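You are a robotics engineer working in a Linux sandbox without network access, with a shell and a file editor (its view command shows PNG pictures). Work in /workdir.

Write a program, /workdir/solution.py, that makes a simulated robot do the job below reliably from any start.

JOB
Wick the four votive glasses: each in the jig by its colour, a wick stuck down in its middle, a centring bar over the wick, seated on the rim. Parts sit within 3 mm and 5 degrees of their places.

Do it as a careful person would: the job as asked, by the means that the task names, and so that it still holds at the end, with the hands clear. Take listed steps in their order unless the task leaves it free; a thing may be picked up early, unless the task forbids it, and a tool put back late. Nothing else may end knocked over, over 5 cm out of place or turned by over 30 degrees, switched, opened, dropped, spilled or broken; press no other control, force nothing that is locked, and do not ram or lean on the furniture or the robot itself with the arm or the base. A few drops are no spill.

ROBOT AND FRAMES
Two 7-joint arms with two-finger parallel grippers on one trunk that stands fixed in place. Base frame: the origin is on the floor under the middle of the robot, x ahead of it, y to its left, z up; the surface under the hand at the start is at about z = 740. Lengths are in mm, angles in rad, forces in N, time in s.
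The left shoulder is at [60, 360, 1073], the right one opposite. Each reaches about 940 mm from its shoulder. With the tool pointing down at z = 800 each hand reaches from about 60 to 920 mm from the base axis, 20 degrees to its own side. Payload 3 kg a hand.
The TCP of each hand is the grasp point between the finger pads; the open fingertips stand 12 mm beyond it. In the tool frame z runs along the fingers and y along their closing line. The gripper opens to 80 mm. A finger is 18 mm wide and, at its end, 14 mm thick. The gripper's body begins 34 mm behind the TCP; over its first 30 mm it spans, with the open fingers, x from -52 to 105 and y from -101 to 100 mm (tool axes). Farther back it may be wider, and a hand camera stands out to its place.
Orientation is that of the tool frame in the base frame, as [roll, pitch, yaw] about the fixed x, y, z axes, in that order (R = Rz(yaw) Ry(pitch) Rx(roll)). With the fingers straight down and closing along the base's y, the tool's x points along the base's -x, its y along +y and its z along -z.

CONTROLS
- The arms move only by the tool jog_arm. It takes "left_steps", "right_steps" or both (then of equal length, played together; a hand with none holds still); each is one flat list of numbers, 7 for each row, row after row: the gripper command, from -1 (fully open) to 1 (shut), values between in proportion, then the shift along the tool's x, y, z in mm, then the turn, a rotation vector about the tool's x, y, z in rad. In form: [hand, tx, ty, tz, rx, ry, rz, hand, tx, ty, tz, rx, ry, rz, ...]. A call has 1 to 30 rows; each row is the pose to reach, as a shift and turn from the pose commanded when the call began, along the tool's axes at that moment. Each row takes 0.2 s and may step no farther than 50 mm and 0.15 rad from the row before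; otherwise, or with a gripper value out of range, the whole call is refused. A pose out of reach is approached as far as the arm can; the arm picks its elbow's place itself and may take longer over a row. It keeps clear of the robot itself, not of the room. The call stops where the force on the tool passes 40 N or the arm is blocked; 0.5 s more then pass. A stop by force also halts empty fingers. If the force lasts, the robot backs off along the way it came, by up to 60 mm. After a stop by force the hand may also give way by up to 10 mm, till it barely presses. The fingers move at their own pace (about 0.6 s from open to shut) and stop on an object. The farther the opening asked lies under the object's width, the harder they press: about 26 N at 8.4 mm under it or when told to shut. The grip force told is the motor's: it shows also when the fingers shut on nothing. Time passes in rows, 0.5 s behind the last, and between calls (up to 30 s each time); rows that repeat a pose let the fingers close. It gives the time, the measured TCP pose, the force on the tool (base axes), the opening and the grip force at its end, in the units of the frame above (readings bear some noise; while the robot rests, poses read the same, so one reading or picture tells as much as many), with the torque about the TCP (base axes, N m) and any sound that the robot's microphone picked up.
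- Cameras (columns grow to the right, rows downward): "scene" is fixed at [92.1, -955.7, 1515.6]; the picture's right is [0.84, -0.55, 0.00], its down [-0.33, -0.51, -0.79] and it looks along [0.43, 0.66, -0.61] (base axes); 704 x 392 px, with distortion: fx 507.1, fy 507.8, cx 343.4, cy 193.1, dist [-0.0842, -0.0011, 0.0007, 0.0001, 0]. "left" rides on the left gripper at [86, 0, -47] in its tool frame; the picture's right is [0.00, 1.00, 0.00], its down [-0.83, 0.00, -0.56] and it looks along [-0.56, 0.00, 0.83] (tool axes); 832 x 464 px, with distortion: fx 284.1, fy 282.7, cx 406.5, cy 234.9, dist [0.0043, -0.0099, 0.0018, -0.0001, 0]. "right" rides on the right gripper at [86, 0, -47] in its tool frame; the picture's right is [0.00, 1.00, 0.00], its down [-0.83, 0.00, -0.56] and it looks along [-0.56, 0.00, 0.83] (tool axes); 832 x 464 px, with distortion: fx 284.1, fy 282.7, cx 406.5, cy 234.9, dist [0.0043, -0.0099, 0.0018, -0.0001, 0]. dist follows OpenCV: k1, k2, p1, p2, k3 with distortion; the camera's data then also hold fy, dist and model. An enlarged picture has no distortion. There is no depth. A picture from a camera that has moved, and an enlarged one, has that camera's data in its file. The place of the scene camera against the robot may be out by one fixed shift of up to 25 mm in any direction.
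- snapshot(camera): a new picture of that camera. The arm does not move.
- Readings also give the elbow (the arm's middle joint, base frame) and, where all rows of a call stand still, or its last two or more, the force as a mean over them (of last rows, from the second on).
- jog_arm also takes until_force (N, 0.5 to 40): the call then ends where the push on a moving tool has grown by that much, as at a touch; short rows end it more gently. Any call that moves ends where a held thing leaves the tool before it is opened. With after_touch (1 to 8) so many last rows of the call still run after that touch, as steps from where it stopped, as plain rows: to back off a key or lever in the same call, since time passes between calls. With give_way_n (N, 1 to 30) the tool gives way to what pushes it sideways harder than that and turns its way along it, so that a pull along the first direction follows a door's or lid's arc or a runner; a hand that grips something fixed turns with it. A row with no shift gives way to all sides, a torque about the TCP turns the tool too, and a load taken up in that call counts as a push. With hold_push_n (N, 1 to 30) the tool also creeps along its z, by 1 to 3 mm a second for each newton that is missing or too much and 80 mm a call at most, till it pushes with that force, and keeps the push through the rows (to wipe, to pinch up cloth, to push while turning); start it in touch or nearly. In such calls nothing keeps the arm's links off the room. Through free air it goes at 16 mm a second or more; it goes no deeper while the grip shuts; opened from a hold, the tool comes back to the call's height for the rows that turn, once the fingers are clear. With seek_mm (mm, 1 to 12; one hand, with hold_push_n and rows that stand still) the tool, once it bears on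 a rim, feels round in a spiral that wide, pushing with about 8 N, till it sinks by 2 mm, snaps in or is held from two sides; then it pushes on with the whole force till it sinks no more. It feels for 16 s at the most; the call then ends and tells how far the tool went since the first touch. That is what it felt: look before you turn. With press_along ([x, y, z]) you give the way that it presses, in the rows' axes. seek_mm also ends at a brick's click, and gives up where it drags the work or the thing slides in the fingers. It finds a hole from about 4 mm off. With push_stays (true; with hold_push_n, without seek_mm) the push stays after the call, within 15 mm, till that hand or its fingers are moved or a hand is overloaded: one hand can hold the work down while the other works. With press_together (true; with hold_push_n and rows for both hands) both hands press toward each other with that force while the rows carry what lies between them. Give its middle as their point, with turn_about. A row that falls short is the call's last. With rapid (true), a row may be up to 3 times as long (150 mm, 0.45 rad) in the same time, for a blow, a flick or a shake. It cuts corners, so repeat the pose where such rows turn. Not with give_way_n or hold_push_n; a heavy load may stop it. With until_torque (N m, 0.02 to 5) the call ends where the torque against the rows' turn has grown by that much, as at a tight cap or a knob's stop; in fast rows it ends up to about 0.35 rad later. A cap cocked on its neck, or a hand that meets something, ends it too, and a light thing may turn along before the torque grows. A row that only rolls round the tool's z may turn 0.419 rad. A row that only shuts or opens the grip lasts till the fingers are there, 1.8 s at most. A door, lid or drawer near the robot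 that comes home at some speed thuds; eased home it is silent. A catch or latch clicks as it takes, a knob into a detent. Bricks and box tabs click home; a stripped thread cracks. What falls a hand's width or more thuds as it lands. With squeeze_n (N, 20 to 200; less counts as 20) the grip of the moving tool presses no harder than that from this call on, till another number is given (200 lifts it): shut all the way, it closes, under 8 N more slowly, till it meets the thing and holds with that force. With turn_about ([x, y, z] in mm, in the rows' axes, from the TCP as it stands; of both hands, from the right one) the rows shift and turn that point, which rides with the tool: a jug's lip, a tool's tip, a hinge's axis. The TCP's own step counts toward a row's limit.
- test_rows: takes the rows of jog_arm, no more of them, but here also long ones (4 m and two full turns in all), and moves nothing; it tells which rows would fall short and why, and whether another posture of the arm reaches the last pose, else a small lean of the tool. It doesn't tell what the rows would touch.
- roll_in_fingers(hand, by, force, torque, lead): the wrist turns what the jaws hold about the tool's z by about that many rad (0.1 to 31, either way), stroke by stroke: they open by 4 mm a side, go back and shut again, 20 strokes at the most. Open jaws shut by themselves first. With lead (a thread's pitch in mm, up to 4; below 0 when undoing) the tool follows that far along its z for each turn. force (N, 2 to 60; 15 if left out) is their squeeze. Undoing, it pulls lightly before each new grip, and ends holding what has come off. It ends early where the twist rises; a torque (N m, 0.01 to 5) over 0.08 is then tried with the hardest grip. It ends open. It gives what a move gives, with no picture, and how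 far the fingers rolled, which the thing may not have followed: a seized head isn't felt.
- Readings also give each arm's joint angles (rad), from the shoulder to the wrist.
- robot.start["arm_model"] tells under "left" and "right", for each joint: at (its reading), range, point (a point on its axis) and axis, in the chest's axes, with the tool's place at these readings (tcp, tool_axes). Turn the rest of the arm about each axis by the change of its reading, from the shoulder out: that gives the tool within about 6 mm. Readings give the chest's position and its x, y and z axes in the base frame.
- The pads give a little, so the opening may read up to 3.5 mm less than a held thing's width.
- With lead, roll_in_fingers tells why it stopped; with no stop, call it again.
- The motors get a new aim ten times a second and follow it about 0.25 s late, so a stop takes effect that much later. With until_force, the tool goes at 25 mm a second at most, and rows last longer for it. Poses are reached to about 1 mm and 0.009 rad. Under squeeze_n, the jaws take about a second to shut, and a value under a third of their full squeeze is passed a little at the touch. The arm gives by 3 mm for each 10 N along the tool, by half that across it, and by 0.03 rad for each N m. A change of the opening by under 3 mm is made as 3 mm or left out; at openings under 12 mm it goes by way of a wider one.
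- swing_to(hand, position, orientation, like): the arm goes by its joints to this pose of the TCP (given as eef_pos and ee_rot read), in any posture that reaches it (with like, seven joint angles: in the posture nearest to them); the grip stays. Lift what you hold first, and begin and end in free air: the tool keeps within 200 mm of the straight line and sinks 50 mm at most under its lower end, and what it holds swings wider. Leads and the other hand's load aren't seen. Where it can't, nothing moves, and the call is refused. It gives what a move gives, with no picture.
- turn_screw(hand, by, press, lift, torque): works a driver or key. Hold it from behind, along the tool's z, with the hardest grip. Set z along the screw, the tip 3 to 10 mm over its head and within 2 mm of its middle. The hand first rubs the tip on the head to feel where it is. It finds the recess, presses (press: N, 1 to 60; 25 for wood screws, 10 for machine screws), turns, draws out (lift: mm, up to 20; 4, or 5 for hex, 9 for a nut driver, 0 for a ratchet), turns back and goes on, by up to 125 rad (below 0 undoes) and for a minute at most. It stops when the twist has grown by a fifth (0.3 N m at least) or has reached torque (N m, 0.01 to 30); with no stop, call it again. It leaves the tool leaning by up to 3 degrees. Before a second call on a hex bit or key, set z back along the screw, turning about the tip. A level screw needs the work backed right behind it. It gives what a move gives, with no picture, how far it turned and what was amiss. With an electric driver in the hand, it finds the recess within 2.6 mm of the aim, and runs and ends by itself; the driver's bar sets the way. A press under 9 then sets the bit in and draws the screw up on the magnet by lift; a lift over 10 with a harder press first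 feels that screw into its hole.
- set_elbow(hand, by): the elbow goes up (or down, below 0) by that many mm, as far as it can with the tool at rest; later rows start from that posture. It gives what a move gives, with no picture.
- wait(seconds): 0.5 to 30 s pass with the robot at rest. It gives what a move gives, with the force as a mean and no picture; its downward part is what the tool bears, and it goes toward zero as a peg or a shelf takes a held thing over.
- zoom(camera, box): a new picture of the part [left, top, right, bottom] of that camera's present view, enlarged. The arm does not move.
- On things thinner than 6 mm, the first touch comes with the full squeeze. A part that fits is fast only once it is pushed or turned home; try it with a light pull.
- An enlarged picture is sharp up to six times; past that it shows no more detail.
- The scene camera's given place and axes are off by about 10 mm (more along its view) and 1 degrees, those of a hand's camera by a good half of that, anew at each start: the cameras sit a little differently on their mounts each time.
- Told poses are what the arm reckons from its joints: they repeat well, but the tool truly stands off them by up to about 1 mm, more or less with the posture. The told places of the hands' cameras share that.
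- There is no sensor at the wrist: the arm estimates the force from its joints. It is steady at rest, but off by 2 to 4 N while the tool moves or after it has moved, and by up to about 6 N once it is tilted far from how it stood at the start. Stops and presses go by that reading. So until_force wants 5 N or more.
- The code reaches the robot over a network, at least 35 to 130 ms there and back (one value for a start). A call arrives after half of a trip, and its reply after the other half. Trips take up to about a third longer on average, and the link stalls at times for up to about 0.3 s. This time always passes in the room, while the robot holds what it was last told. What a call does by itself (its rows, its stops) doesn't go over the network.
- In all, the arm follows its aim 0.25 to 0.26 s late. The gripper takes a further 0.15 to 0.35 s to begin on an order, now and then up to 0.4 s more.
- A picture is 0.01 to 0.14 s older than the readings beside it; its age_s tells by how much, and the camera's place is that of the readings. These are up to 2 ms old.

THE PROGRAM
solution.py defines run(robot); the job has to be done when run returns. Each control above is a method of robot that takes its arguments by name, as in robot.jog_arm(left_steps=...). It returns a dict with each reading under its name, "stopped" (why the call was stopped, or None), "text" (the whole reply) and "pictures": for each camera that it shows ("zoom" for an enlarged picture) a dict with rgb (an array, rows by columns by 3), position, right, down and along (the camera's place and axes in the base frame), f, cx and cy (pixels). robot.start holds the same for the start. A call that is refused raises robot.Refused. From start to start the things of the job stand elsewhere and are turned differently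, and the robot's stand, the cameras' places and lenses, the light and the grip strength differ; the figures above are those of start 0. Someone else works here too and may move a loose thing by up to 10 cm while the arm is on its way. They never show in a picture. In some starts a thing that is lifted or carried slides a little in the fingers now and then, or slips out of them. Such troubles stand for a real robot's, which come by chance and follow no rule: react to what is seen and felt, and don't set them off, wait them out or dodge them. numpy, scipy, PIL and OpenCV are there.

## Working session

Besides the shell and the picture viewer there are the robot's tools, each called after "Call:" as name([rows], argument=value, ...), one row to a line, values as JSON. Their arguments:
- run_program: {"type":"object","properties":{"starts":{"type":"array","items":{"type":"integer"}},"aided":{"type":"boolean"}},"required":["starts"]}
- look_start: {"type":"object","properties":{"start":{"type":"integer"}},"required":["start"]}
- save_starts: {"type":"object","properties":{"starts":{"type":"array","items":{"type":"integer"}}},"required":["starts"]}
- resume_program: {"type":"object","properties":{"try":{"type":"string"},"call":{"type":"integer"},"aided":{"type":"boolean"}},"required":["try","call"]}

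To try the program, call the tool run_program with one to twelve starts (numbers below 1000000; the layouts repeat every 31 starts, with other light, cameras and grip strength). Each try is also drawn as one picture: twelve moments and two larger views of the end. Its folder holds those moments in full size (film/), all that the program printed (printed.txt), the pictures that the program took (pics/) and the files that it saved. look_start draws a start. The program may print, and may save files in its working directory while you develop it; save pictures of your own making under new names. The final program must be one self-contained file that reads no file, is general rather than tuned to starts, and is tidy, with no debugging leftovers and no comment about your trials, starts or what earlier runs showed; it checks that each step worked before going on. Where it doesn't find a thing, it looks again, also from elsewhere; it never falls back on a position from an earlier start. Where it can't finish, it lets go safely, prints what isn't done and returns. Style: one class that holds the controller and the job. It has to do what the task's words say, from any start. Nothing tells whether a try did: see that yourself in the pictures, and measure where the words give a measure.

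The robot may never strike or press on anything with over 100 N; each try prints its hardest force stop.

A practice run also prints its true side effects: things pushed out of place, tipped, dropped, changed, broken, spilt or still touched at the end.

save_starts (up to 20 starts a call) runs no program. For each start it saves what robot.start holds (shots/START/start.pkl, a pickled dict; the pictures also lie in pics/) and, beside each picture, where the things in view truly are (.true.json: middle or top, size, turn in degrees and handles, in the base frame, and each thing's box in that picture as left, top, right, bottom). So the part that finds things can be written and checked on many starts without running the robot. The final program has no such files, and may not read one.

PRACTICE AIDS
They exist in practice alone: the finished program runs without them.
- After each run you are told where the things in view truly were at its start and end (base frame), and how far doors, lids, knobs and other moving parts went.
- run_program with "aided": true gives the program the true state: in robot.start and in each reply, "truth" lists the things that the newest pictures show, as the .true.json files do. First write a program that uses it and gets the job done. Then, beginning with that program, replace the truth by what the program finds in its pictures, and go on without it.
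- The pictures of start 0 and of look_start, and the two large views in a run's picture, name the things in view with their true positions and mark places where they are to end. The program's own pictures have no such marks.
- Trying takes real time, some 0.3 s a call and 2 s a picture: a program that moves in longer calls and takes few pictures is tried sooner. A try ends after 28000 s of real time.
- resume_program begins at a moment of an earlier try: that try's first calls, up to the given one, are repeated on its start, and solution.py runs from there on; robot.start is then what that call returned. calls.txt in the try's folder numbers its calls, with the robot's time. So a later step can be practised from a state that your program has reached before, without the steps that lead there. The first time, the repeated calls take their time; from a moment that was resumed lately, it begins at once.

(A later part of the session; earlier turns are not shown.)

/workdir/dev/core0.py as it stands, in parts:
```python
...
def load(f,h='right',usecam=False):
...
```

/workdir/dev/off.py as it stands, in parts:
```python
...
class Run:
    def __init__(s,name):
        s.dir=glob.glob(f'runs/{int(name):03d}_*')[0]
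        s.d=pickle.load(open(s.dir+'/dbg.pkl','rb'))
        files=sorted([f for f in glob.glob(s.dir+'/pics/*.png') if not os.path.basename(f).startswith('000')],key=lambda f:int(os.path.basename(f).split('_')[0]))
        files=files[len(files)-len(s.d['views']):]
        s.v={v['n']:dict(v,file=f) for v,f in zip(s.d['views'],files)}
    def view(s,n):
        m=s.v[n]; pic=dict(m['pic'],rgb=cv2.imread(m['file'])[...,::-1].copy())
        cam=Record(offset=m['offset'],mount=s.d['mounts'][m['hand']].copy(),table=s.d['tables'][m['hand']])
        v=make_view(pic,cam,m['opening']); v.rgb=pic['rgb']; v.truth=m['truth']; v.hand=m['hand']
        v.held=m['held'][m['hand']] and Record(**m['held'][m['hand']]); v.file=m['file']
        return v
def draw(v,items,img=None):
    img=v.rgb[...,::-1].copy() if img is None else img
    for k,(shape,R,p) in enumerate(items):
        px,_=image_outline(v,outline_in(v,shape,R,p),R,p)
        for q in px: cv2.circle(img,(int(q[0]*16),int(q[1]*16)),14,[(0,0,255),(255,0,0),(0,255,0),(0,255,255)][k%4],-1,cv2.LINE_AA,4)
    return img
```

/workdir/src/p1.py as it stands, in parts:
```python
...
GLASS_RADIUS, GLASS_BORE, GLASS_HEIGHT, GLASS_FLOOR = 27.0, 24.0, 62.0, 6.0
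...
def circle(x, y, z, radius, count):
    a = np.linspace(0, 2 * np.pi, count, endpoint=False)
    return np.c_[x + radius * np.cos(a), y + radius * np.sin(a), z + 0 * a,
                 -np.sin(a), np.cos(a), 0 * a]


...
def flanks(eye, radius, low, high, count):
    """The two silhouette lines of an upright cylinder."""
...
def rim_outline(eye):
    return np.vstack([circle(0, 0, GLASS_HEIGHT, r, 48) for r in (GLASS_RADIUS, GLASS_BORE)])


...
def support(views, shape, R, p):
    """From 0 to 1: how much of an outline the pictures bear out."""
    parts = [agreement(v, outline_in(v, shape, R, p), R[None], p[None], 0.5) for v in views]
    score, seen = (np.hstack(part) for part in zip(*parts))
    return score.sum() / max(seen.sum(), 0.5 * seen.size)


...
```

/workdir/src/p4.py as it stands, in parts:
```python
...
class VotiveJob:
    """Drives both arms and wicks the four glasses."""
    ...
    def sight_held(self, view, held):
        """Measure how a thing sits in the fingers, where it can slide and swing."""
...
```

```bash
cd /workdir; for s in 20 26 1 6; do echo start $s; grep -B2 -A1 "{'hold_push_n': 8}" runs/012_start$s/log.txt | grep jog | sed 's/ w .*//; s/jog right//; s/{.*}//' | paste - - - ; done; grep -n "hold_push\|until_force" runs/00[6-8]*/solution.py | grep -v "def \|\"\"\"" | cut -c1-220
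```

```text
start 20
[119 206s]    9  [619.3, -126.1, 833.6] F [1.2, 1.2, 1.9]	[120 208s]    8  [619.6, -126.0, 833.6] F [-0.6, 0.4, 7.8]	[121 210s]    3  [619.3, -126.6, 833.6] F [2.6, 2.1, 0.3]
[137 236s]    9  [620.2, -211.5, 833.8] F [1.1, 0.0, 2.6]	[138 238s]    8  [621.2, -211.3, 833.2] F [2.0, -0.1, 10.9]	[139 239s]    3  [620.3, -211.4, 834.3] F [0.0, -0.8, 1.6]
[155 264s]    9  [620.5, -295.0, 834.1] F [-1.5, -1.9, 2.9]	[156 266s]    8  [620.6, -295.1, 834.1] F [-1.9, -2.8, 7.3]	[157 267s]    3  [620.4, -295.1, 834.6] F [-1.2, -3.1, 1.5]
[173 290s]    9  [619.1, -378.5, 834.1] F [0.8, 0.7, 1.1]	[174 292s]    8  [619.4, -378.5, 834.1] F [-0.9, 0.8, 7.6]	[175 293s]    3  [619.3, -378.5, 834.1] F [0.8, 0.9, 1.7]
start 26
[105 185s]    9  [620.2, -176.4, 834.1] F [-0.1, 0.1, -1.4]	[106 187s]    8  [620.9, -176.6, 833.7] F [-1.1, 0.9, 6.9]	[107 188s]    3  [620.3, -177.0, 833.5] F [0.2, 1.7, 1.6]
[123 215s]    9  [619.9, -262.0, 834.2] F [1.0, 0.2, -0.5]	[124 217s]    8  [620.5, -262.0, 834.2] F [-1.8, 0.5, 8.1]	[125 218s]    3  [620.4, -262.3, 834.2] F [0.3, 1.6, -0.2]
[141 243s]    9  [619.8, -346.0, 834.1] F [1.3, -0.2, 0.7]	[142 246s]    8  [620.4, -346.2, 834.0] F [-1.2, 0.8, 6.2]	[143 247s]    2  [619.9, -346.7, 834.1] F [1.0, 0.7, 0.4]
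[159 272s]    9  [619.9, -429.8, 833.6] F [0.1, 0.0, 0.3]	[160 274s]    8  [620.7, -430.0, 833.4] F [-1.9, -0.1, 8.5]	[161 275s]    3  [620.0, -429.6, 833.7] F [0.0, 0.4, -0.8]
start 1
[121 233s]    9  [619.5, -76.4, 834.0] F [-0.3, -0.1, 0.1]	[122 235s]    8  [620.3, -76.4, 833.6] F [-1.5, 0.0, 9.6]	[123 236s]    3  [619.9, -76.8, 833.5] F [0.2, -0.3, 1.8]
[139 263s]    9  [620.8, -161.7, 833.9] F [1.5, 0.2, -1.3]	[140 265s]    8  [621.0, -161.2, 833.8] F [2.0, -1.5, 8.8]	[141 266s]    3  [620.7, -161.3, 833.7] F [2.5, 0.0, -0.4]
[157 291s]    9  [621.1, -246.3, 833.7] F [1.7, -0.1, -3.0]	[158 293s]    8  [622.5, -245.8, 833.3] F [1.3, -1.1, 7.7]	[159 294s]    3  [622.1, -245.9, 833.3] F [3.3, -0.6, 1.1]
[175 319s]    9  [621.3, -330.0, 833.8] F [-0.6, -1.1, -1.1]	[176 321s]    8  [622.2, -329.6, 833.5] F [-0.8, -1.7, 6.9]	[177 322s]    3  [622.3, -329.6, 833.6] F [-0.1, -1.1, 0.8]
start 6
[119 223s]    9  [619.5, -125.9, 834.3] F [1.2, -0.6, 0.5]	[120 225s]    8  [619.7, -125.9, 834.2] F [-0.6, 0.0, 8.2]	[121 226s]    3  [618.8, -126.7, 834.2] F [1.1, 0.0, 0.6]
[137 253s]    9  [618.9, -210.5, 834.3] F [0.4, -2.7, 0.7]	[138 255s]    8  [619.8, -210.6, 833.3] F [-2.8, -2.0, 13.7]	[139 256s]    4  [618.9, -211.3, 836.2] F [-0.1, -0.8, -1.9]
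[155 281s]    9  [619.7, -295.2, 833.9] F [0.5, -1.7, -0.5]	[156 283s]    8  [620.4, -295.0, 833.8] F [-3.1, -1.9, 9.9]	[157 284s]    3  [620.2, -295.1, 833.9] F [-0.4, -1.3, -1.8]
[173 309s]    9  [619.2, -379.0, 833.8] F [-0.8, -1.6, -0.1]	[174 311s]    8  [620.0, -378.8, 832.8] F [-2.4, -1.0, 12.9]	[175 312s]    3  [619.3, -378.4, 834.2] F [0.8, -0.5, -1.4]
runs/006_start0/solution.py:55:    b.move(h,[px,py,800],R,step=3,until_force=7); T(); F('in')
runs/006_start0/solution.py:67:    b.move(h,[px,py,836],R,step=2,until_force=7); T(); F('wick down'); b.zoom(h,[266,160,546,420],'w4')
runs/006_start0/solution.py:68:    b.move(h,hold=8,hold_push_n=10); T(); F('pressed'); b.zoom(h,[266,160,546,420],'w5')
runs/006_start0/solution.py:72:    b.move(h,hold=8,hold_push_n=10); T()
runs/006_start0/solution.py:82:    b.move(h,[px,py,815],R,step=3,until_force=7); T(); F('bar down'); b.zoom(h,[216,150,596,464],'b2')
runs/007_start0/solution.py:59:    J(24,8,until_force=7)
runs/007_start0/solution.py:70:    J(20,20,until_force=5); b.zoom(h,[266,160,546,420],'w4'); TR()
runs/007_start0/solution.py:73:        J(14,14,until_force=5)
runs/007_start0/solution.py:74:        J(0,hold=8,hold_push_n=f); TR()
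runs/007_start0/solution.py:84:    J(60,15,until_force=7); TR(); b.zoom(h,[216,150,596,464],'b2')
runs/007_start0/solution.py:85:    J(0,hold=8,hold_push_n=15); TR()
runs/007_start0/solution.py:87:    J(14,7,until_force=6)
runs/008_start0/solution.py:59:        J(20,20,until_force=5,quiet=True)
runs/008_start0/solution.py:60:        J(0,hold=n,hold_push_n=f); TR()
runs/008_start0/solution.py:62:    J(20,20,until_force=5,quiet=True)
runs/008_start0/solution.py:63:    J(0,hold=10,hold_push_n=12,quiet=True)
```

```bash
cd /workdir; cp solution.py dev/sol_012.py; sed -n '/^\[114 /,/^\[124 /p' runs/012_start6/log.txt | cut -c1-150; sed -n 45,80p runs/008_start0/solution.py; tail -25 runs/008_start0/printed.txt | cut -c1-250
```

```text
[114 213s]   jog right 3  [471.3, -433.7, 838.9] F [-2.2, 0.2, -2.5] w 1.7 33.3 q [-0.5   0.12  0.3   2.67 -0.12  0.36  0.09]
[115 218s]   jog right 18  [621.0, -126.2, 908.0] F [0.0, -1.2, 0.0] w 1.7 32.8 q [-0.11  0.44  0.53  1.99 -0.31  0.79  0.25]
[116 218s]  fit sight_rim rim x [-1.6   0.71] p [ 618.65 -125.55  748.  ] tilt 0.0 yaw 0.0 sup 0.86 ERR [-1.35  0.45  0.  ] truetilt 0
[116 218s]  fit sight_held pinched x [-0.01 -0.   -0.    0.27] p [ 621.17 -125.76  827.51] tilt 0.3 yaw 20.1 sup 0.87 ERR [-1.07  1.17 -0.49] truetilt
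[117 219s]   jog right 4  [618.8, -125.8, 896.7] F [0.2, 0.1, 0.9] w 1.7 33.0 q [-0.1   0.46  0.52  2.   -0.32  0.77  0.26]
[118 221s]   jog right 7  [618.5, -126.1, 848.1] F [0.5, -0.8, 0.3] w 1.7 33.0 q [-0.06  0.55  0.47  2.   -0.38  0.69  0.3 ]
[119 223s]   jog right 9 {'until_force': 5.5} [619.5, -125.9, 834.3] F [1.2, -0.6, 0.5] w 1.7 32.9 q [-0.05  0.58  0.45  1.99 -0.4   0.67  0.31] TOUCH
[119 223s] > press right 8
[120 225s]   jog right 8 {'hold_push_n': 8} [619.7, -125.9, 834.2] F [-0.6, 0.0, 8.2] w 1.7 32.6 q [-0.05  0.58  0.45  1.99 -0.4   0.67  0.31]
[121 226s]   jog right 3  [618.8, -126.7, 834.2] F [1.1, 0.0, 0.6] w 1.7 32.7 q [-0.05  0.58  0.45  1.99 -0.4   0.67  0.31]
[121 226s] > let_go right 45
[122 228s]   jog right 2  [618.8, -126.7, 834.2] F [1.1, 0.0, 0.5] w 14.6 0.1 q [-0.05  0.58  0.45  1.99 -0.4   0.67  0.31]
[123 230s]   jog right 6  [618.5, -126.3, 879.1] F [-1.0, -2.2, -2.2] w 14.6 0.0 q [-0.08  0.49  0.49  2.   -0.34  0.74  0.27]
[124 231s]   jog right 5  [682.9, -102.1, 892.1] F [-0.3, -2.6, -2.2] w 14.6 0.1 q [ 0.07  0.82  0.45  1.33 -0.3   1.36  0.2 ]
    def J(dz,n=1,hold=1,dx=0,quiet=False,**kw):
        rows=[[b.grip[h],dx*k/n,0,dz*k/n,0,0,0] for k in range(1,n+1)]; rows+=[rows[-1]]*hold
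        r=b.last=robot.jog_arm(right_steps=sum(rows,[]),**kw)
        if not quiet or X(r): print('J',dz,r['right_eef_pos'][2],r['right_contact_force'],X(r),end='')
    def TR(y=py):
        print(' ',[(t['name'][-5:],*map(int,t['centre']),t['tilt']) for t in robot.snapshot(camera='right')['truth'] if abs(t['centre'][1]-y)<30 and t['centre'][0]<650])
    R=down(0); wx,wy=611,-497
    b.move(h,[wx,wy,880],R,grip=0,hold=1)
    b.move(h,[wx,wy,832],R,hold=1)
    b.move(h,grip=1,hold=1)
    b.move(h,[wx,wy,920],R,hold=1)
    b.move(h,[px,py,915],R,hold=1)
    b.move(h,[px,py,852],R,hold=1)
    for f,n in ((8,28),(15,20),(20,20),(26,20)):
        J(20,20,until_force=5,quiet=True)
        J(0,hold=n,hold_push_n=f); TR()
        J(-8-f*0.55,8,hold=3); TR()
    J(20,20,until_force=5,quiet=True)
    J(0,hold=10,hold_push_n=12,quiet=True)
    b.move(h,grip=0.3,hold=1)
    b.move(h,[px,py,900],R,hold=1); robot.wait(seconds=10)
    b.move(h,[px-20,py,900],R,grip=1,hold=1)
    b.move(h,[px-20,py,848],R,grip=1,hold=1); TR()
    J(0,16,dx=-17); TR()
    J(0,4,dx=17); TR()
    b.move(h,[px-20,py,900],R,hold=1)
    wx,wy=665,-492
    b.move(h,[wx-20,wy,900],R,hold=1)
    b.move(h,[wx-20,wy,838],R,hold=1)
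    J(0,16,dx=-17); print([(t['centre'],t['tilt']) for t in robot.snapshot(camera='right')['truth'] if 'wick' in t['name']])
    J(0,4,dx=17)
J 0 841.2 [0.2, -0.3, 7.9]   [(' wick', 622, -211, 800, 1), ('glass', 620, -211, 779, 0)]
J -12.4 849.8 [-1.3, -0.1, -1.4]   [(' wick', 621, -212, 808, 1), ('glass', 620, -211, 779, 0)]
J 0 841.1 [-2.2, -1.6, 14.9]   [(' wick', 622, -212, 799, 1), ('glass', 620, -211, 779, 0)]
J -16.25 850.2 [-0.5, 0.1, -2.1]   [(' wick', 620, -212, 809, 1), ('glass', 619, -211, 779, 0)]
J 0 841.1 [-2.5, -1.4, 19.8]   [(' wick', 622, -211, 799, 2), ('glass', 619, -211, 779, 0)]
J -19.0 849.5 [-0.4, -1.1, -2.0]   [(' wick', 620, -212, 808, 2), ('glass', 619, -211, 779, 0)]
J 0 840.5 [-3.3, -0.9, 27.2]   [(' wick', 622, -211, 799, 3), ('glass', 620, -211, 779, 0)]
J -22.3 849.1 [-0.8, 0.2, -1.4]   [(' wick', 620, -212, 808, 2), ('glass', 619, -211, 779, 0)]
  [(' wick', 620, -212, 800, 0), ('glass', 619, -211, 779, 0)]
J 0 848.5 [-1.2, 0.4, 0.3]   [(' wick', 624, -212, 801, 5), ('glass', 619, -211, 779, 0)]
J 0 848.6 [1.5, 0.2, -0.5]   [(' wick', 620, -212, 800, 0), ('glass', 619, -211, 779, 0)]
J 0 837.6 [-1.5, 0.1, 1.9] [([620.0, -212.0, 800.0], 0), ([669.0, -492.0, 791.0], 5), ([719.0, -488.0, 790.0], 0), ([772.0, -483.0, 790.0], 0)]
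J 0 838.0 [1.0, -1.8, 0.2] 
```

```bash
cd /workdir; cat > solution.py <<'EOF'
import time
def run(robot):
    def J(g,dz=0,n=1,hold=1,dx=0,**kw):
        rows=[[g,dx*k/n,0,dz*k/n,0,0,0] for k in range(1,n+1)]; rows+=[rows[-1]]*hold
        t=time.time(); r=robot.jog_arm(right_steps=sum(rows,[]),**kw)
        print('J',g,dz,r['time_s'],r['right_eef_pos'],r['right_contact_force'],r['stopped'],'real %.1f'%(time.time()-t))
    def TR():
        print(' ',[(t['name'][-5:],*map(int,t['centre']),t['tilt']) for t in robot.snapshot(camera='right')['truth'] if abs(t['centre'][1]+127)<30 and t['centre'][0]<650])
    J(1); TR()
    J(1,-6,3); TR()
    J(1,6,3); TR()
    J(0.6); J(0.6,-45,4); TR()
    for k in range(6):
        t=time.time(); r=robot.wait(seconds=1); print(r['time_s'],'real %.1f'%(time.time()-t))
EOF
```

```text
(no output)
```

Call:
resume_program(try="012_start6", call=121, aided=true)

```text
start 6: the program ran to its end; ended at 243 s after 15 calls; force stops 0; side effects: none; picture: runs/013_start6/film.png
truly, at the start (base frame, mm): green votive glass middle [675.0, 212.0, 771.0], turned 166.0 degrees; votive wick middle [472.0, -434.0, 790.0], turned -122.0 degrees; centring bar middle [479.0, -721.0, 748.0], turned -158.0 degrees; pink votive glass middle [579.0, 72.0, 771.0], turned 21.0 degrees; votive wick middle [518.0, -463.0, 790.0], turned -122.0 degrees; centring bar middle [612.0, -688.0, 748.0], turned -114.0 degrees; blue votive glass middle [539.0, 173.0, 771.0], turned 49.0 degrees; votive wick middle [564.0, -491.0, 790.0], turned -122.0 degrees; centring bar middle [682.0, -627.0, 748.0], turned 99.0 degrees; yellow votive glass middle [605.0, -16.0, 771.0], turned -179.0 degrees; votive wick middle [610.0, -520.0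, 790.0], turned -122.0 degrees; centring bar middle [869.0, -598.0, 748.0], turned -111.0 degrees; leaflet middle [857.0, -187.0, 873.0], turned -81.0 degrees; release board middle [540.0, -477.0, 742.0], turned -122.0 degrees
truly, at the end (base frame, mm): green votive glass middle [620.0, -127.0, 779.0], turned 136.0 degrees; votive wick middle [620.0, -126.0, 800.0], turned -93.0 degrees; centring bar middle [479.0, -721.0, 748.0], turned -158.0 degrees; pink votive glass middle [620.0, -211.0, 779.0], turned -8.0 degrees; votive wick middle [518.0, -463.0, 790.0], turned -122.0 degrees; centring bar middle [612.0, -688.0, 748.0], turned -114.0 degrees; blue votive glass middle [620.0, -296.0, 779.0], turned 19.0 degrees; votive wick middle [564.0, -492.0, 790.0], turned -122.0 degrees; centring bar middle [682.0, -627.0, 748.0], turned 99.0 degrees; yellow votive glass middle [619.0, -379.0, 779.0], turned 150.0 degrees; votive wick middle [610.0, -520.0, 790.0], turned -122.0 degrees; centring bar middle [869.0, -598.0, 748.0], turned -111.0 degrees; leaflet middle [857.0, -187.0, 873.0], turned -81.0 degrees; release board middle [540.0, -477.0, 742.0], turned -122.0 degrees
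J 1 0 227.4 [618.7, -126.9, 834.2] [1.1, 0.0, 0.5] None real 1.9
  [('glass', 620, -127, 779, 0), (' wick', 620, -127, 800, 0)]
J 1 -6 228.9 [618.4, -126.5, 840.3] [0.8, -1.3, -0.7] None real 2.8
  [('glass', 620, -127, 779, 0), (' wick', 619, -127, 806, 0)]
J 1 6 230.4 [619.3, -125.9, 834.1] [-0.3, -0.3, 1.0] None real 3.2
  [('glass', 620, -127, 779, 0), (' wick', 620, -126, 800, 0)]
J 0.6 0 231.9 [619.3, -126.0, 834.1] [-0.3, -0.3, 0.8] None real 2.7
J 0.6 -45 233.5 [618.9, -125.9, 879.8] [0.4, -0.6, -2.3] None real 2.7
  [('glass', 620, -127, 779, 0), (' wick', 620, -126, 800, 0)]
235.2 real 1.8
236.8 real 1.6
238.4 real 1.6
240.0 real 1.5
241.6 real 1.5
243.2 real 1.4
```

```bash
cd /workdir; cat > solution.py <<'EOF'
import time
def run(robot):
    def J(g,dz=0,n=1,hold=1,dx=0,**kw):
        rows=[[g,dx*k/n,0,dz*k/n,0,0,0] for k in range(1,n+1)]; rows+=[rows[-1]]*hold
        t=time.time(); r=robot.jog_arm(right_steps=sum(rows,[]),**kw)
        print('J',g,dz,r['time_s'],r['right_eef_pos'],r['right_contact_force'],r['stopped'],'real %.1f'%(time.time()-t))
    def TR():
        print(' ',[(t['name'][-5:],*map(int,t['centre']),t['tilt']) for t in robot.snapshot(camera='right')['truth'] if abs(t['centre'][1]+127)<30 and t['centre'][0]<650])
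    J(0.625); J(0.625,-45,5); TR()
    for k in range(8):
        t=time.time(); r=robot.wait(seconds=1); print(r['time_s'],'real %.1f'%(time.time()-t))
    J(0.625,45,4); J(1); J(1,-6,3); TR()
    for k in range(3):
        t=time.time(); r=robot.wait(seconds=1); print(r['time_s'],'real %.1f'%(time.time()-t))
EOF
```

```text
(no output)
```

Call:
resume_program(try="012_start6", call=121, aided=true)

```text
start 6: the program ran to its end; ended at 252 s after 18 calls; force stops 0; side effects: vo wick0 is still touched; picture: runs/014_start6/film.png
truly, at the start (base frame, mm): green votive glass middle [675.0, 212.0, 771.0], turned 166.0 degrees; votive wick middle [472.0, -434.0, 790.0], turned -122.0 degrees; centring bar middle [479.0, -721.0, 748.0], turned -158.0 degrees; pink votive glass middle [579.0, 72.0, 771.0], turned 21.0 degrees; votive wick middle [518.0, -463.0, 790.0], turned -122.0 degrees; centring bar middle [612.0, -688.0, 748.0], turned -114.0 degrees; blue votive glass middle [539.0, 173.0, 771.0], turned 49.0 degrees; votive wick middle [564.0, -491.0, 790.0], turned -122.0 degrees; centring bar middle [682.0, -627.0, 748.0], turned 99.0 degrees; yellow votive glass middle [605.0, -16.0, 771.0], turned -179.0 degrees; votive wick middle [610.0, -520.0, 790.0], turned -122.0 degrees; centring bar middle [869.0, -598.0, 748.0], turned -111.0 degrees; leaflet middle [857.0, -187.0, 873.0], turned -81.0 degrees; release board middle [540.0, -477.0, 742.0], turned -122.0 degrees
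truly, at the end (base frame, mm): green votive glass middle [620.0, -127.0, 779.0], turned 136.0 degrees; votive wick middle [619.0, -127.0, 806.0], turned -93.0 degrees; centring bar middle [479.0, -721.0, 748.0], turned -158.0 degrees; pink votive glass middle [620.0, -211.0, 779.0], turned -8.0 degrees; votive wick middle [518.0, -463.0, 790.0], turned -122.0 degrees; centring bar middle [612.0, -688.0, 748.0], turned -114.0 degrees; blue votive glass middle [620.0, -296.0, 779.0], turned 19.0 degrees; votive wick middle [564.0, -492.0, 790.0], turned -122.0 degrees; centring bar middle [682.0, -627.0, 748.0], turned 99.0 degrees; yellow votive glass middle [619.0, -379.0, 779.0], turned 150.0 degrees; votive wick middle [610.0, -520.0, 790.0], turned -122.0 degrees; centring bar middle [869.0, -598.0, 748.0], turned -111.0 degrees; leaflet middle [857.0, -187.0, 873.0], turned -81.0 degrees; release board middle [540.0, -477.0, 742.0], turned -122.0 degrees
J 0.625 0 227.8 [618.6, -126.9, 834.2] [1.1, 0.0, 0.5] None real 14.3
J 0.625 -45 229.6 [619.2, -125.6, 879.5] [-1.5, -2.4, -1.6] None real 28.2
  [('glass', 620, -127, 779, 0), (' wick', 620, -127, 800, 0)]
231.3 real 26.2
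232.9 real 27.7
234.5 real 27.2
236.1 real 29.5
237.7 real 33.7
239.3 real 33.6
240.9 real 30.1
242.5 real 34.6
J 0.625 45 244.1 [619.1, -126.5, 834.2] [1.1, 0.0, 1.1] None real 28.9
J 1 0 245.5 [619.1, -126.5, 834.2] [1.1, 0.1, 1.1] None real 10.2
J 1 -6 246.9 [619.0, -126.3, 840.3] [0.5, 0.4, -2.5] None real 3.2
  [('glass', 620, -127, 779, 0), (' wick', 619, -127, 806, 0)]
248.6 real 2.8
250.2 real 3.2
251.8 real 2.9
```

```bash
cd /workdir; cat > solution.py <<'EOF'
import time
def run(robot):
    def J(g,dz=0,n=1,hold=1,dx=0,dy=0,say=None,**kw):
        rows=[[g,dx*k/n,dy*k/n,dz*k/n,0,0,0] for k in range(1,n+1)]; rows+=[rows[-1]]*hold
        t=time.time(); r=robot.jog_arm(right_steps=sum(rows,[]),**kw)
        if say: print(say,r['time_s'],r['right_eef_pos'],r['right_contact_force'],'real %.1f'%(time.time()-t))
        return r
    def TR():
        print(' ',[(t['name'][-5:],*map(int,t['centre']),t['tilt']) for t in robot.snapshot(camera='right')['truth'] if abs(t['centre'][1]+127)<30 and t['centre'][0]<650])
    def W(s):
        t=time.time(); r=robot.wait(seconds=.5); print(s,'wait real %.1f'%(time.time()-t))
    G=0.625
    J(G,say='open'); J(G,dy=12,n=4,say='side'); TR(); J(G,dy=-12,n=3,say='back'); TR(); W('after side push')
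    for f,ease in ((12,0),(12,1),(12,1.5),(20,1)):
        J(1); J(1,-6,2); J(1,9,4,until_force=5.5); r=J(1,hold=7,hold_push_n=f,say='press')
        if ease: J(1,-0.45*f*ease,2,say='ease')
        J(G,say='open'); W(f'f{f} ease{ease}'); TR()
        if ease!=1: J(G,-0.45*f*(1-ease))
EOF
```

```text
(no output)
```

Call:
resume_program(try="012_start6", call=121, aided=true)

```text
start 6: the program ran to its end; ended at 274 s after 39 calls; force stops 0; side effects: none; picture: runs/015_start6/film.png
truly, at the start (base frame, mm): green votive glass middle [675.0, 212.0, 771.0], turned 166.0 degrees; votive wick middle [472.0, -434.0, 790.0], turned -122.0 degrees; centring bar middle [479.0, -721.0, 748.0], turned -158.0 degrees; pink votive glass middle [579.0, 72.0, 771.0], turned 21.0 degrees; votive wick middle [518.0, -463.0, 790.0], turned -122.0 degrees; centring bar middle [612.0, -688.0, 748.0], turned -114.0 degrees; blue votive glass middle [539.0, 173.0, 771.0], turned 49.0 degrees; votive wick middle [564.0, -491.0, 790.0], turned -122.0 degrees; centring bar middle [682.0, -627.0, 748.0], turned 99.0 degrees; yellow votive glass middle [605.0, -16.0, 771.0], turned -179.0 degrees; votive wick middle [610.0, -520.0, 790.0], turned -122.0 degrees; centring bar middle [869.0, -598.0, 748.0], turned -111.0 degrees; leaflet middle [857.0, -187.0, 873.0], turned -81.0 degrees; release board middle [540.0, -477.0, 742.0], turned -122.0 degrees
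truly, at the end (base frame, mm): green votive glass middle [620.0, -127.0, 779.0], turned 136.0 degrees; votive wick middle [618.0, -128.0, 800.0], turned -93.0 degrees; centring bar middle [479.0, -721.0, 748.0], turned -158.0 degrees; pink votive glass middle [620.0, -211.0, 779.0], turned -8.0 degrees; votive wick middle [518.0, -463.0, 790.0], turned -122.0 degrees; centring bar middle [612.0, -688.0, 748.0], turned -114.0 degrees; blue votive glass middle [620.0, -296.0, 779.0], turned 19.0 degrees; votive wick middle [564.0, -492.0, 790.0], turned -122.0 degrees; centring bar middle [682.0, -627.0, 748.0], turned 99.0 degrees; yellow votive glass middle [619.0, -379.0, 779.0], turned 150.0 degrees; votive wick middle [610.0, -520.0, 790.0], turned -122.0 degrees; centring bar middle [869.0, -598.0, 748.0], turned -111.0 degrees; leaflet middle [857.0, -187.0, 873.0], turned -81.0 degrees; release board middle [540.0, -477.0, 742.0], turned -122.0 degrees
open 227.8 [618.6, -126.9, 834.2] [1.1, 0.0, 0.5] real 15.5
side 229.4 [614.9, -114.7, 834.6] [-0.2, -3.1, -0.8] real 15.2
  [('glass', 620, -127, 779, 0), (' wick', 618, -123, 801, 6)]
back 230.9 [618.8, -126.2, 834.4] [-0.5, -1.0, -0.9] real 13.5
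  [('glass', 620, -127, 779, 0), (' wick', 620, -127, 800, 0)]
after side push wait real 17.7
press 238.5 [619.7, -126.1, 834.2] [-1.1, -3.1, 12.5] real 5.7
open 240.3 [619.7, -126.2, 834.1] [1.2, -1.2, -1.2] real 19.1
f12 ease0 wait real 21.4
  [('glass', 620, -127, 779, 0), (' wick', 619, -127, 800, 0)]
press 248.8 [619.9, -126.5, 833.0] [-1.8, -1.9, 10.4] real 5.4
ease 250.0 [619.9, -126.6, 833.0] [0.1, -1.2, 0.4] real 2.9
open 251.3 [619.9, -126.6, 833.0] [0.0, -1.1, 0.1] real 17.0
f12 ease1 wait real 27.2
  [('glass', 620, -127, 779, 0), (' wick', 620, -128, 800, 0)]
press 258.7 [620.5, -126.3, 833.2] [-3.2, -1.2, 10.4] real 5.7
ease 259.9 [620.0, -126.9, 835.9] [-0.7, -1.4, -0.5] real 2.7
open 261.2 [620.1, -127.0, 835.8] [-0.5, -1.4, -0.6] real 22.4
f12 ease1.5 wait real 21.0
  [('glass', 620, -127, 779, 0), (' wick', 619, -128, 800, 0)]
press 269.8 [620.9, -125.5, 832.6] [-1.7, -2.3, 19.1] real 5.1
ease 271.0 [620.1, -126.9, 832.6] [2.2, 0.2, 0.8] real 3.0
open 272.4 [620.1, -126.9, 832.6] [2.2, -0.1, 0.2] real 17.9
f20 ease1 wait real 25.6
  [('glass', 620, -127, 779, 0), (' wick', 618, -128, 800, 0)]
```

```bash
cd /workdir; ls runs/003_start0 runs/003_start0/pics runs/004_start0 | grep -v json | tr '\n' ' '; grep -n zoom runs/003_start0/solution.py | cut -c1-200 | tail -8
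```

```text
runs/003_start0: bar0.pkl bar1.pkl bar2.pkl calls.txt film film.png gl0.pkl gl1.pkl jig0.pkl jig1.pkl leaf0.pkl leaf1.pkl leaf_scene.pkl pics printed.txt solution.py wick0.pkl wick1.pkl wick2.pkl wick3.pkl  runs/003_start0/pics: 000_left.png 000_right.png 000_scene.png 001_zoom.png 003_right.png 004_zoom.png 006_right.png 007_zoom.png 008_zoom.png 009_zoom.png 012_right.png 013_zoom.png 015_zoom.png 017_right.png 018_zoom.png 021_left.png 022_zoom.png  runs/004_start0: calls.txt film film.png front.pkl front1.pkl front2.pkl held0.pkl pad.pkl pics pre.pkl printed.txt shut.pkl shutend.pkl shutself.pkl side.pkl side1.pkl side2.pkl solution.py under.pkl under2.pkl 52:    r=b.zoom_at('right', [611, -497, 790], [100, 100], 'wick1')
53:    print({k:(v if k!='rgb' else v.shape) for k,v in r['pictures']['zoom'].items()})
54:    b.zoom_at('right', [611, -497, 750], [40, 30], 'wick2')
55:    b.zoom_at('right', [611, -497, 830], [40, 30], 'wick3')
58:    b.zoom_at('right', [513, -551, 750], [100, 100], 'bar1')
60:    b.zoom_at('right', [513, -551, 750], [70, 70], 'bar2')
63:    b.zoom('right', [0,0,832,464], 'jig1')
66:    b.zoom_at('left', [500, 80, 780], [100, 100], 'gl1')
```

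View /workdir/runs/003_start0/pics/001_zoom.png

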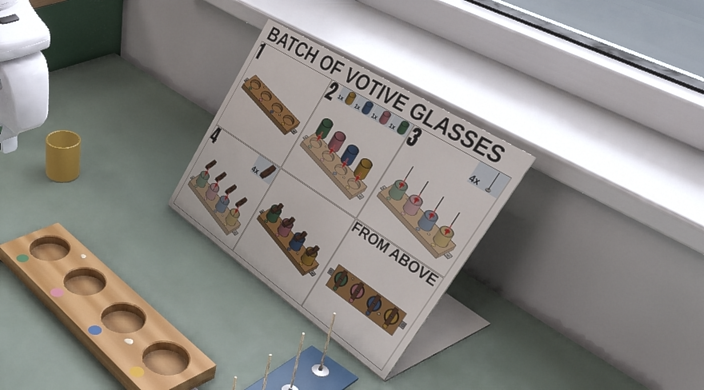

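```bash
cd /workdir; grep -h -B6 -A5 seek_mm runs/012_start*/log.txt | sed 's/ q \[.*\] / /; s/ q \[.*//' | cut -c1-170 | grep -v let_go; sed -n '277,292p' runs/012_start20/log.txt | sed 's/ q \[.*//' | cut -c1-190; grep -h "sight_held [gb]" runs/012_start*/log.txt | sed 's/ p \[[^]]*\]//; s/.*sight_held//' | cut -c1-150
```

```text
[39 69s]   jog right 12  [620.9, -161.6, 832.8] F [-1.1, 0.6, -2.8] w 52.8 28.5
[40 69s]  fit seat_glass jig x [-0.44  0.37] p [ 612.73 -202.87  740.  ] tilt 0.0 yaw -0.3 sup 0.90 
[40 69s]  fit sight_held glass x [ 1.3  -1.5  -0.04  0.26] p [ 622.2  -161.34  782.35] tilt 2.6 yaw 20.1 sup 0.72 ERR [-0.18  0.3   2.32] truetilt 0
[41 71s]   jog right 4  [622.6, -160.6, 817.7] F [0.8, 0.9, -1.9] w 52.8 28.1
[42 72s]   jog right 10 {'until_force': 7.0} [622.0, -160.5, 807.0] F [0.1, 0.3, -1.3] w 52.8 28.0 TOUCH
[42 72s] > press right 10
[43 90s]   jog right 8 {'hold_push_n': 10, 'seek_mm': 4} [619.8, -161.0, 800.2] F [2.3, 2.9, 7.4] w 52.8 27.9 MSG the right tool went since the first touch: [-2.2, -0.9, 
[44 91s]   jog right 3  [619.7, -161.4, 800.2] F [7.7, 2.5, -2.9] w 52.8 27.6
[45 93s]   jog right 2  [619.4, -161.3, 800.1] F [1.4, 0.3, -2.0] w 65.7 0.2
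[46 95s]   jog right 7  [618.3, -162.7, 854.5] F [0.9, 0.0, -1.7] w 65.7 0.0
[47 95s]  fit sight_rim rim x [-1.53 -0.29] p [ 619.44 -161.21  748.  ] tilt 0.0 yaw 0.0 sup 0.94 ERR [-0.56 -0.21  0.  ] truetilt 0
--
[54 96s]   jog right 20  [620.4, -378.9, 831.8] F [-1.3, 1.3, -2.0] w 53.3 33.1
[55 96s]  fit seat_glass jig x [0.15 0.48] p [ 612.2  -252.27  740.  ] tilt 0.0 yaw -0.0 sup 0.78 
[55 96s]  fit sight_held glass x [ 1.3  -1.54 -0.04  0.15] p [ 621.21 -378.48  781.62] tilt 2.2 yaw 0.1 sup 0.70 ERR [-0.99  0.59  1.59] truetilt 0
[56 98s]   jog right 4  [621.8, -378.2, 817.9] F [-1.7, -1.3, -1.6] w 53.3 32.7
[57 99s]   jog right 10 {'until_force': 7.0} [621.4, -378.7, 807.5] F [1.8, 0.5, -0.9] w 53.3 32.4 TOUCH
[57 99s] > press right 10
[58 117s]   jog right 8 {'hold_push_n': 10, 'seek_mm': 4} [618.6, -377.7, 799.9] F [2.4, 1.8, 4.3] w 53.3 32.4 MSG the right tool went since the first touch: [-2.7, 0.6, 
[59 118s]   jog right 2  [618.9, -378.7, 800.0] F [1.9, 2.6, 2.2] w 53.3 32.7
[60 120s]   jog right 2  [618.9, -378.8, 800.0] F [0.2, 1.7, -1.0] w 66.2 0.1
[61 122s]   jog right 7  [617.7, -379.4, 853.1] F [0.2, -0.4, -2.4] w 66.2 0.1
[62 122s]  fit sight_rim rim x [-1.19 -0.08] p [ 618.92 -378.36  748.  ] tilt 0.0 yaw 0.0 sup 0.96 ERR [-0.08  0.64  0.  ] truetilt 0
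[221 381s] > lay_bar [yellow]
[221 381s] > pick right bar[ 823.14 -623.2   740.  ]
[222 384s]   jog right 14  [823.3, -622.6, 795.7] F [0.4, 0.3, 1.2] w 29.6 0.0
[223 386s]   jog right 2  [822.7, -622.7, 796.4] F [0.4, 0.4, 1.4] w 33.5 0.0
[224 386s]  fit sight bar x [ 0.93  1.45 -0.  ] p [ 824.07 -621.75  740.  ] tilt 0.0 yaw 60.1 sup 0.92 ERR [-0.93  1.25  0.  ] truetilt 0 dyaw 0.1
[225 387s]   jog right 3  [824.0, -621.6, 782.1] F [-0.4, 0.0, 0.6] w 33.5 0.0
[226 389s]   jog right 9 {'until_force': 8.0} [823.9, -622.1, 758.1] F [0.6, 0.2, 1.8] w 33.5 0.0
[227 391s]   jog right 2  [823.9, -622.1, 758.5] F [0.9, 0.0, 2.2] w 17.7 36.7
[227 391s] picked [ 823.88 -621.96  758.36    1.05    0.     -0.14] held [-0.33  0.   18.32] w 17.7
[228 392s]   jog right 4  [824.0, -621.6, 785.6] F [0.9, 0.3, -0.1] w 17.7 37.5
[229 396s]   jog right 17  [619.0, -377.0, 880.7] F [1.0, -0.3, 2.1] w 17.7 36.8
[230 396s]  fit sight_held bar x [-0.62 -0.18  0.02  0.13] p [ 619.44 -376.92  862.43] tilt 8.0 yaw -0.2 sup 0.31 ERR [-0.37 -1.01 -0.65] truetilt 2 dyaw 0.8
[230 396s] SETBACK lay_bar the bar has shifted too far in the fingers
[230 396s] > recover
[230 396s] > set_aside right
[231 400s]   jog right 18  [461.1, -93.0, 777.5] F [0.0, -2.6, 2.3] w 17.7 37.0
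 glass x [ 1.3  -1.5  -0.04  0.26] tilt 2.6 yaw 20.1 sup 0.72 ERR [-0.18  0.3   2.32] truetilt 0
 glass x [-0.84  0.71 -0.02  0.24] tilt 1.0 yaw -40.1 sup 0.78 ERR [ 1.43 -0.92 -0.5 ] truetilt 0
 glass x [ 0.96 -1.48 -0.04  0.28] tilt 2.3 yaw -0.2 sup 0.72 ERR [-0.58  0.12  1.45] truetilt 0
 glass x [ 1.23 -1.84 -0.04  0.19] tilt 2.2 yaw 30.0 sup 0.74 ERR [-0.11 -0.47  2.16] truetilt 1
 glass x [-0.68  0.66 -0.01  0.44] tilt 0.4 yaw 9.7 sup 0.88 ERR [ 0.59  0.42 -0.48] truetilt 0
 glass x [-1.    0.65 -0.01  0.31] tilt 1.1 yaw 30.1 sup 0.92 ERR [ 0.43  0.81 -0.86] truetilt 0
 glass x [-0.98  0.58 -0.01  0.35] tilt 0.7 yaw -30.0 sup 0.92 ERR [ 1.14  0.5  -0.29] truetilt 0
 glass x [-0.29 -0.44 -0.02  0.43] tilt 1.4 yaw -39.8 sup 0.77 ERR [0.55 0.32 0.48] truetilt 1
 bar x [-1.09  0.59  0.    0.68] tilt 0.1 yaw -0.6 sup 0.98 ERR [ 0.1   0.55 -0.72] truetilt 0 dyaw 0.4
 bar x [-0.51  0.39  0.    0.53] tilt 0.1 yaw 179.6 sup 0.98 ERR [ 0.04  1.32 -0.51] truetilt 0 dyaw -0.4
 bar x [-0.73  0.31  0.    0.61] tilt 0.2 yaw 179.8 sup 0.97 ERR [-0.33  1.39 -0.53] truetilt 0 dyaw -0.2
 bar x [-0.62 -0.18  0.02  0.13] tilt 8.0 yaw -0.2 sup 0.31 ERR [-0.37 -1.01 -0.65] truetilt 2 dyaw 0.8
 glass x [-0.65 -0.02 -0.01  0.06] tilt 0.7 yaw 9.7 sup 0.90 ERR [0.78 0.03 0.11] truetilt 0
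 glass x [-0.7   0.08 -0.01  0.09] tilt 0.6 yaw 30.0 sup 0.91 ERR [1.32 0.37 0.36] truetilt 0
 glass x [-0.6  -0.27 -0.01  0.06] tilt 0.6 yaw -29.7 sup 0.88 ERR [ 1.15 -1.19 -0.48] truetilt 0
 glass x [-0.51  0.11 -0.01  0.43] tilt 0.5 yaw -40.1 sup 0.90 ERR [ 0.06 -0.28  0.05] truetilt 0
 bar x [0.   2.3  0.01 0.08] tilt 0.2 yaw -0.2 sup 0.91 ERR [ 0.33 -0.98 -0.08] truetilt 0 dyaw -0.2
 bar x [ 0.59 -0.44  0.01  0.21] tilt 0.8 yaw -0.4 sup 0.95 ERR [ 0.42 -0.04 -0.26] truetilt 0 dyaw -0.4
 glass x [ 0.9  -1.48 -0.03  0.31] tilt 1.8 yaw 10.1 sup 0.73 ERR [-1.47  0.79  0.87] truetilt 0
 glass x [ 1.3  -1.54 -0.04  0.15] tilt 2.2 yaw 0.1 sup 0.70 ERR [-0.99  0.59  1.59] truetilt 0
 glass x [-0.99  0.6  -0.01  0.14] tilt 0.7 yaw -40.0 sup 0.84 ERR [ 1.59 -0.61 -0.  ] truetilt 0
 glass x [ 1.44 -1.96 -0.04  0.43] tilt 2.7 yaw 30.1 sup 0.73 ERR [-1.37  0.39  2.25] truetilt 0
```

```bash
cd /workdir; sed -i "s|s.dir=glob.glob(f'runs/{int(name):03d}_\*')\[0\]|s.dir=glob.glob(f'runs/{int(name):03d}_start{start}')[0]|; s|def __init__(s,name):|def __init__(s,name,start='*'):|" dev/off.py; cat > dev/t1.py <<'EOF'
from off import *
ims=[]
for s,n in ((1,40),(20,230)):
    r=Run(12,s); v=r.view(n); h=v.held
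    im=draw(v,[(glass_outline if h.kind=='glass' else bar_outline,v.R@h.R,v.p+v.R@h.p)])
    ims.append(cv2.resize(im[184:,250:570],None,fx=2.5,fy=2.5,interpolation=cv2.INTER_CUBIC) if s==1 else cv2.resize(im[:,150:677],(800,700)))
cv2.imwrite('/tmp/a.png',np.hstack(ims))
EOF
python3 dev/t1.py
```

```text
(no output)
```

View /tmp/a.png

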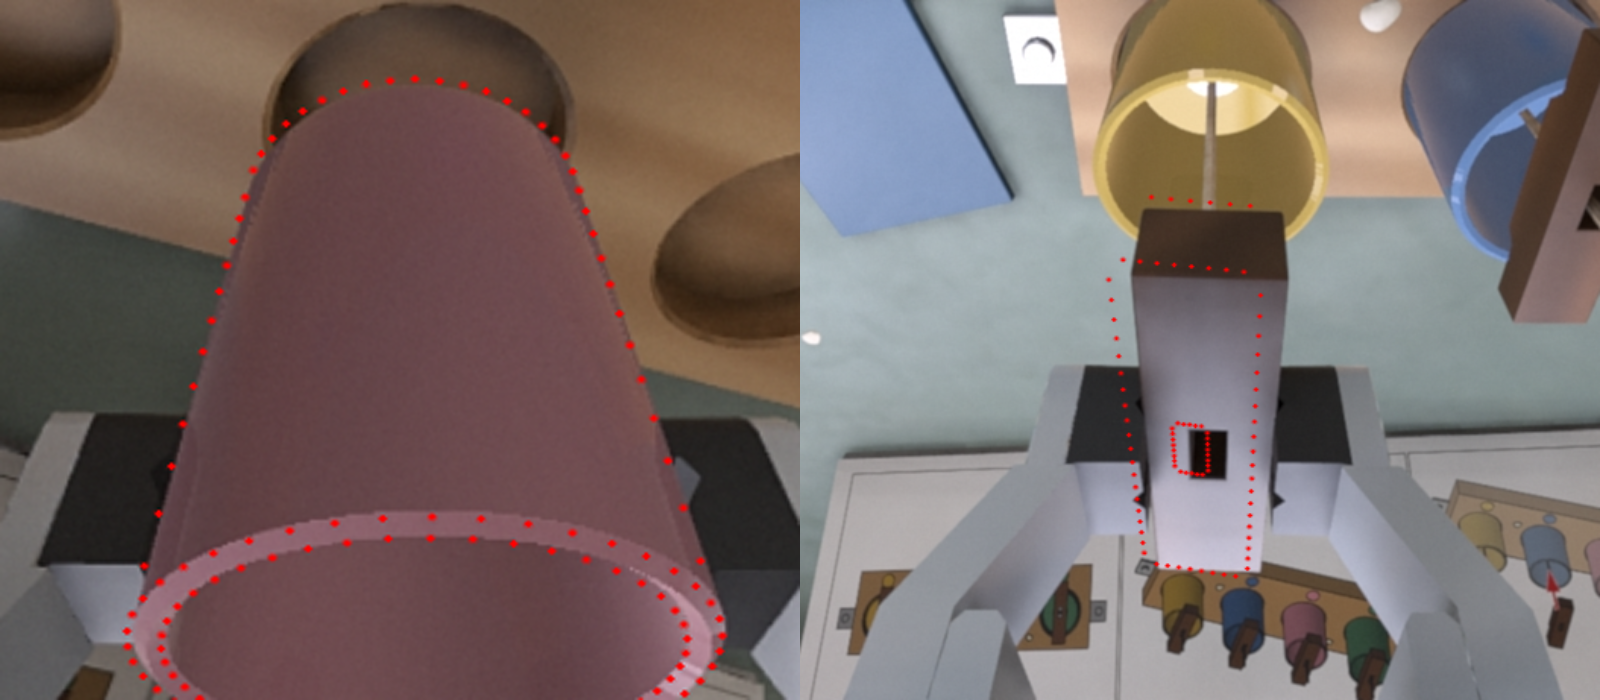

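```bash
cd /workdir; cat > dev/t1.py <<'EOF'
from off import *
import off,re
V=[];E=[]
for a,s in ((11,0),(12,1),(12,6),(12,20),(12,26)):
    r=Run(a,s)
    for n,m in r.v.items():
        h=m['held'][m['hand']]
        if h and h['kind']=='glass': V.append(r.view(n))
for rad,z in ((27,.5),(27,1.5),(27,2),(27,2.5),(27,3),(26,0.5),(25.5,0),(26.5,1.5)):
    def go(eye):
        foot = circle(0, 0, z, rad, 48)
        foot = foot[((eye[:2] - foot[:, :2]) * foot[:, :2]).sum(1) > 0]
        return np.vstack([rim_outline(eye), foot, flanks(eye, GLASS_RADIUS, 0, GLASS_HEIGHT, 12)])
    off.glass_outline=go; o=[]
    for v in V:
        h=Record(**vars(v.held)); VotiveJob.sight_held(None,v,h)
        o.append(np.r_[h.p-v.held.p,np.degrees(h.R[0,2]-v.held.R[0,2]),support([v],go,v.R@h.R,v.p+v.R@h.p)])
    print(rad,z,np.mean(o,0),np.std(o,0))
EOF
python3 dev/t1.py; python3 - <<'EOF'
import pickle,glob,numpy as np
np.set_printoptions(precision=3,suppress=True)
I=np.vstack([pickle.load(open(f,'rb'))['inno'][:-1] for f in glob.glob('/workdir/runs/012*/dbg.pkl')])
J=I[I[:,7]==0]; J=J[np.linalg.norm(J[:,1:4],axis=1)<3]
print(J[:,1:7].mean(0),J[:,1:7].std(0),'roll err',np.percentile(J[:,8],[0,5,50,95,100]),'min spare',J[:,9].min())
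EOF
```

```text
27 0.5 [-1.16  0.23 -0.4   1.18  0.83] [0.38 0.15 0.91 0.73 0.08]
27 1.5 [-0.56  0.22 -0.22  0.64  0.83] [0.27 0.14 0.62 0.55 0.09]
27 2 [-0.28  0.22 -0.2   0.47  0.83] [0.22 0.13 0.49 0.41 0.09]
27 2.5 [-0.03  0.22 -0.07  0.18  0.83] [0.22 0.13 0.35 0.24 0.08]
27 3 [ 0.2   0.22 -0.   -0.01  0.83] [0.22 0.13 0.33 0.15 0.08]
26 0.5 [ 0.05  0.23 -0.1   0.16  0.84] [0.25 0.13 0.36 0.27 0.08]
25.5 0 [ 0.19  0.23 -0.01 -0.01  0.84] [0.27 0.13 0.33 0.16 0.08]
26.5 1.5 [ 0.02  0.22 -0.09  0.17  0.83] [0.22 0.13 0.34 0.23 0.08]
[ 0.002 -0.004 -0.027  0.     0.    -0.   ] [0.402 0.362 0.428 0.002 0.002 0.002] roll err [-0.445 -0.346 -0.141  0.081  0.265] min spare 16.612895283733224
```

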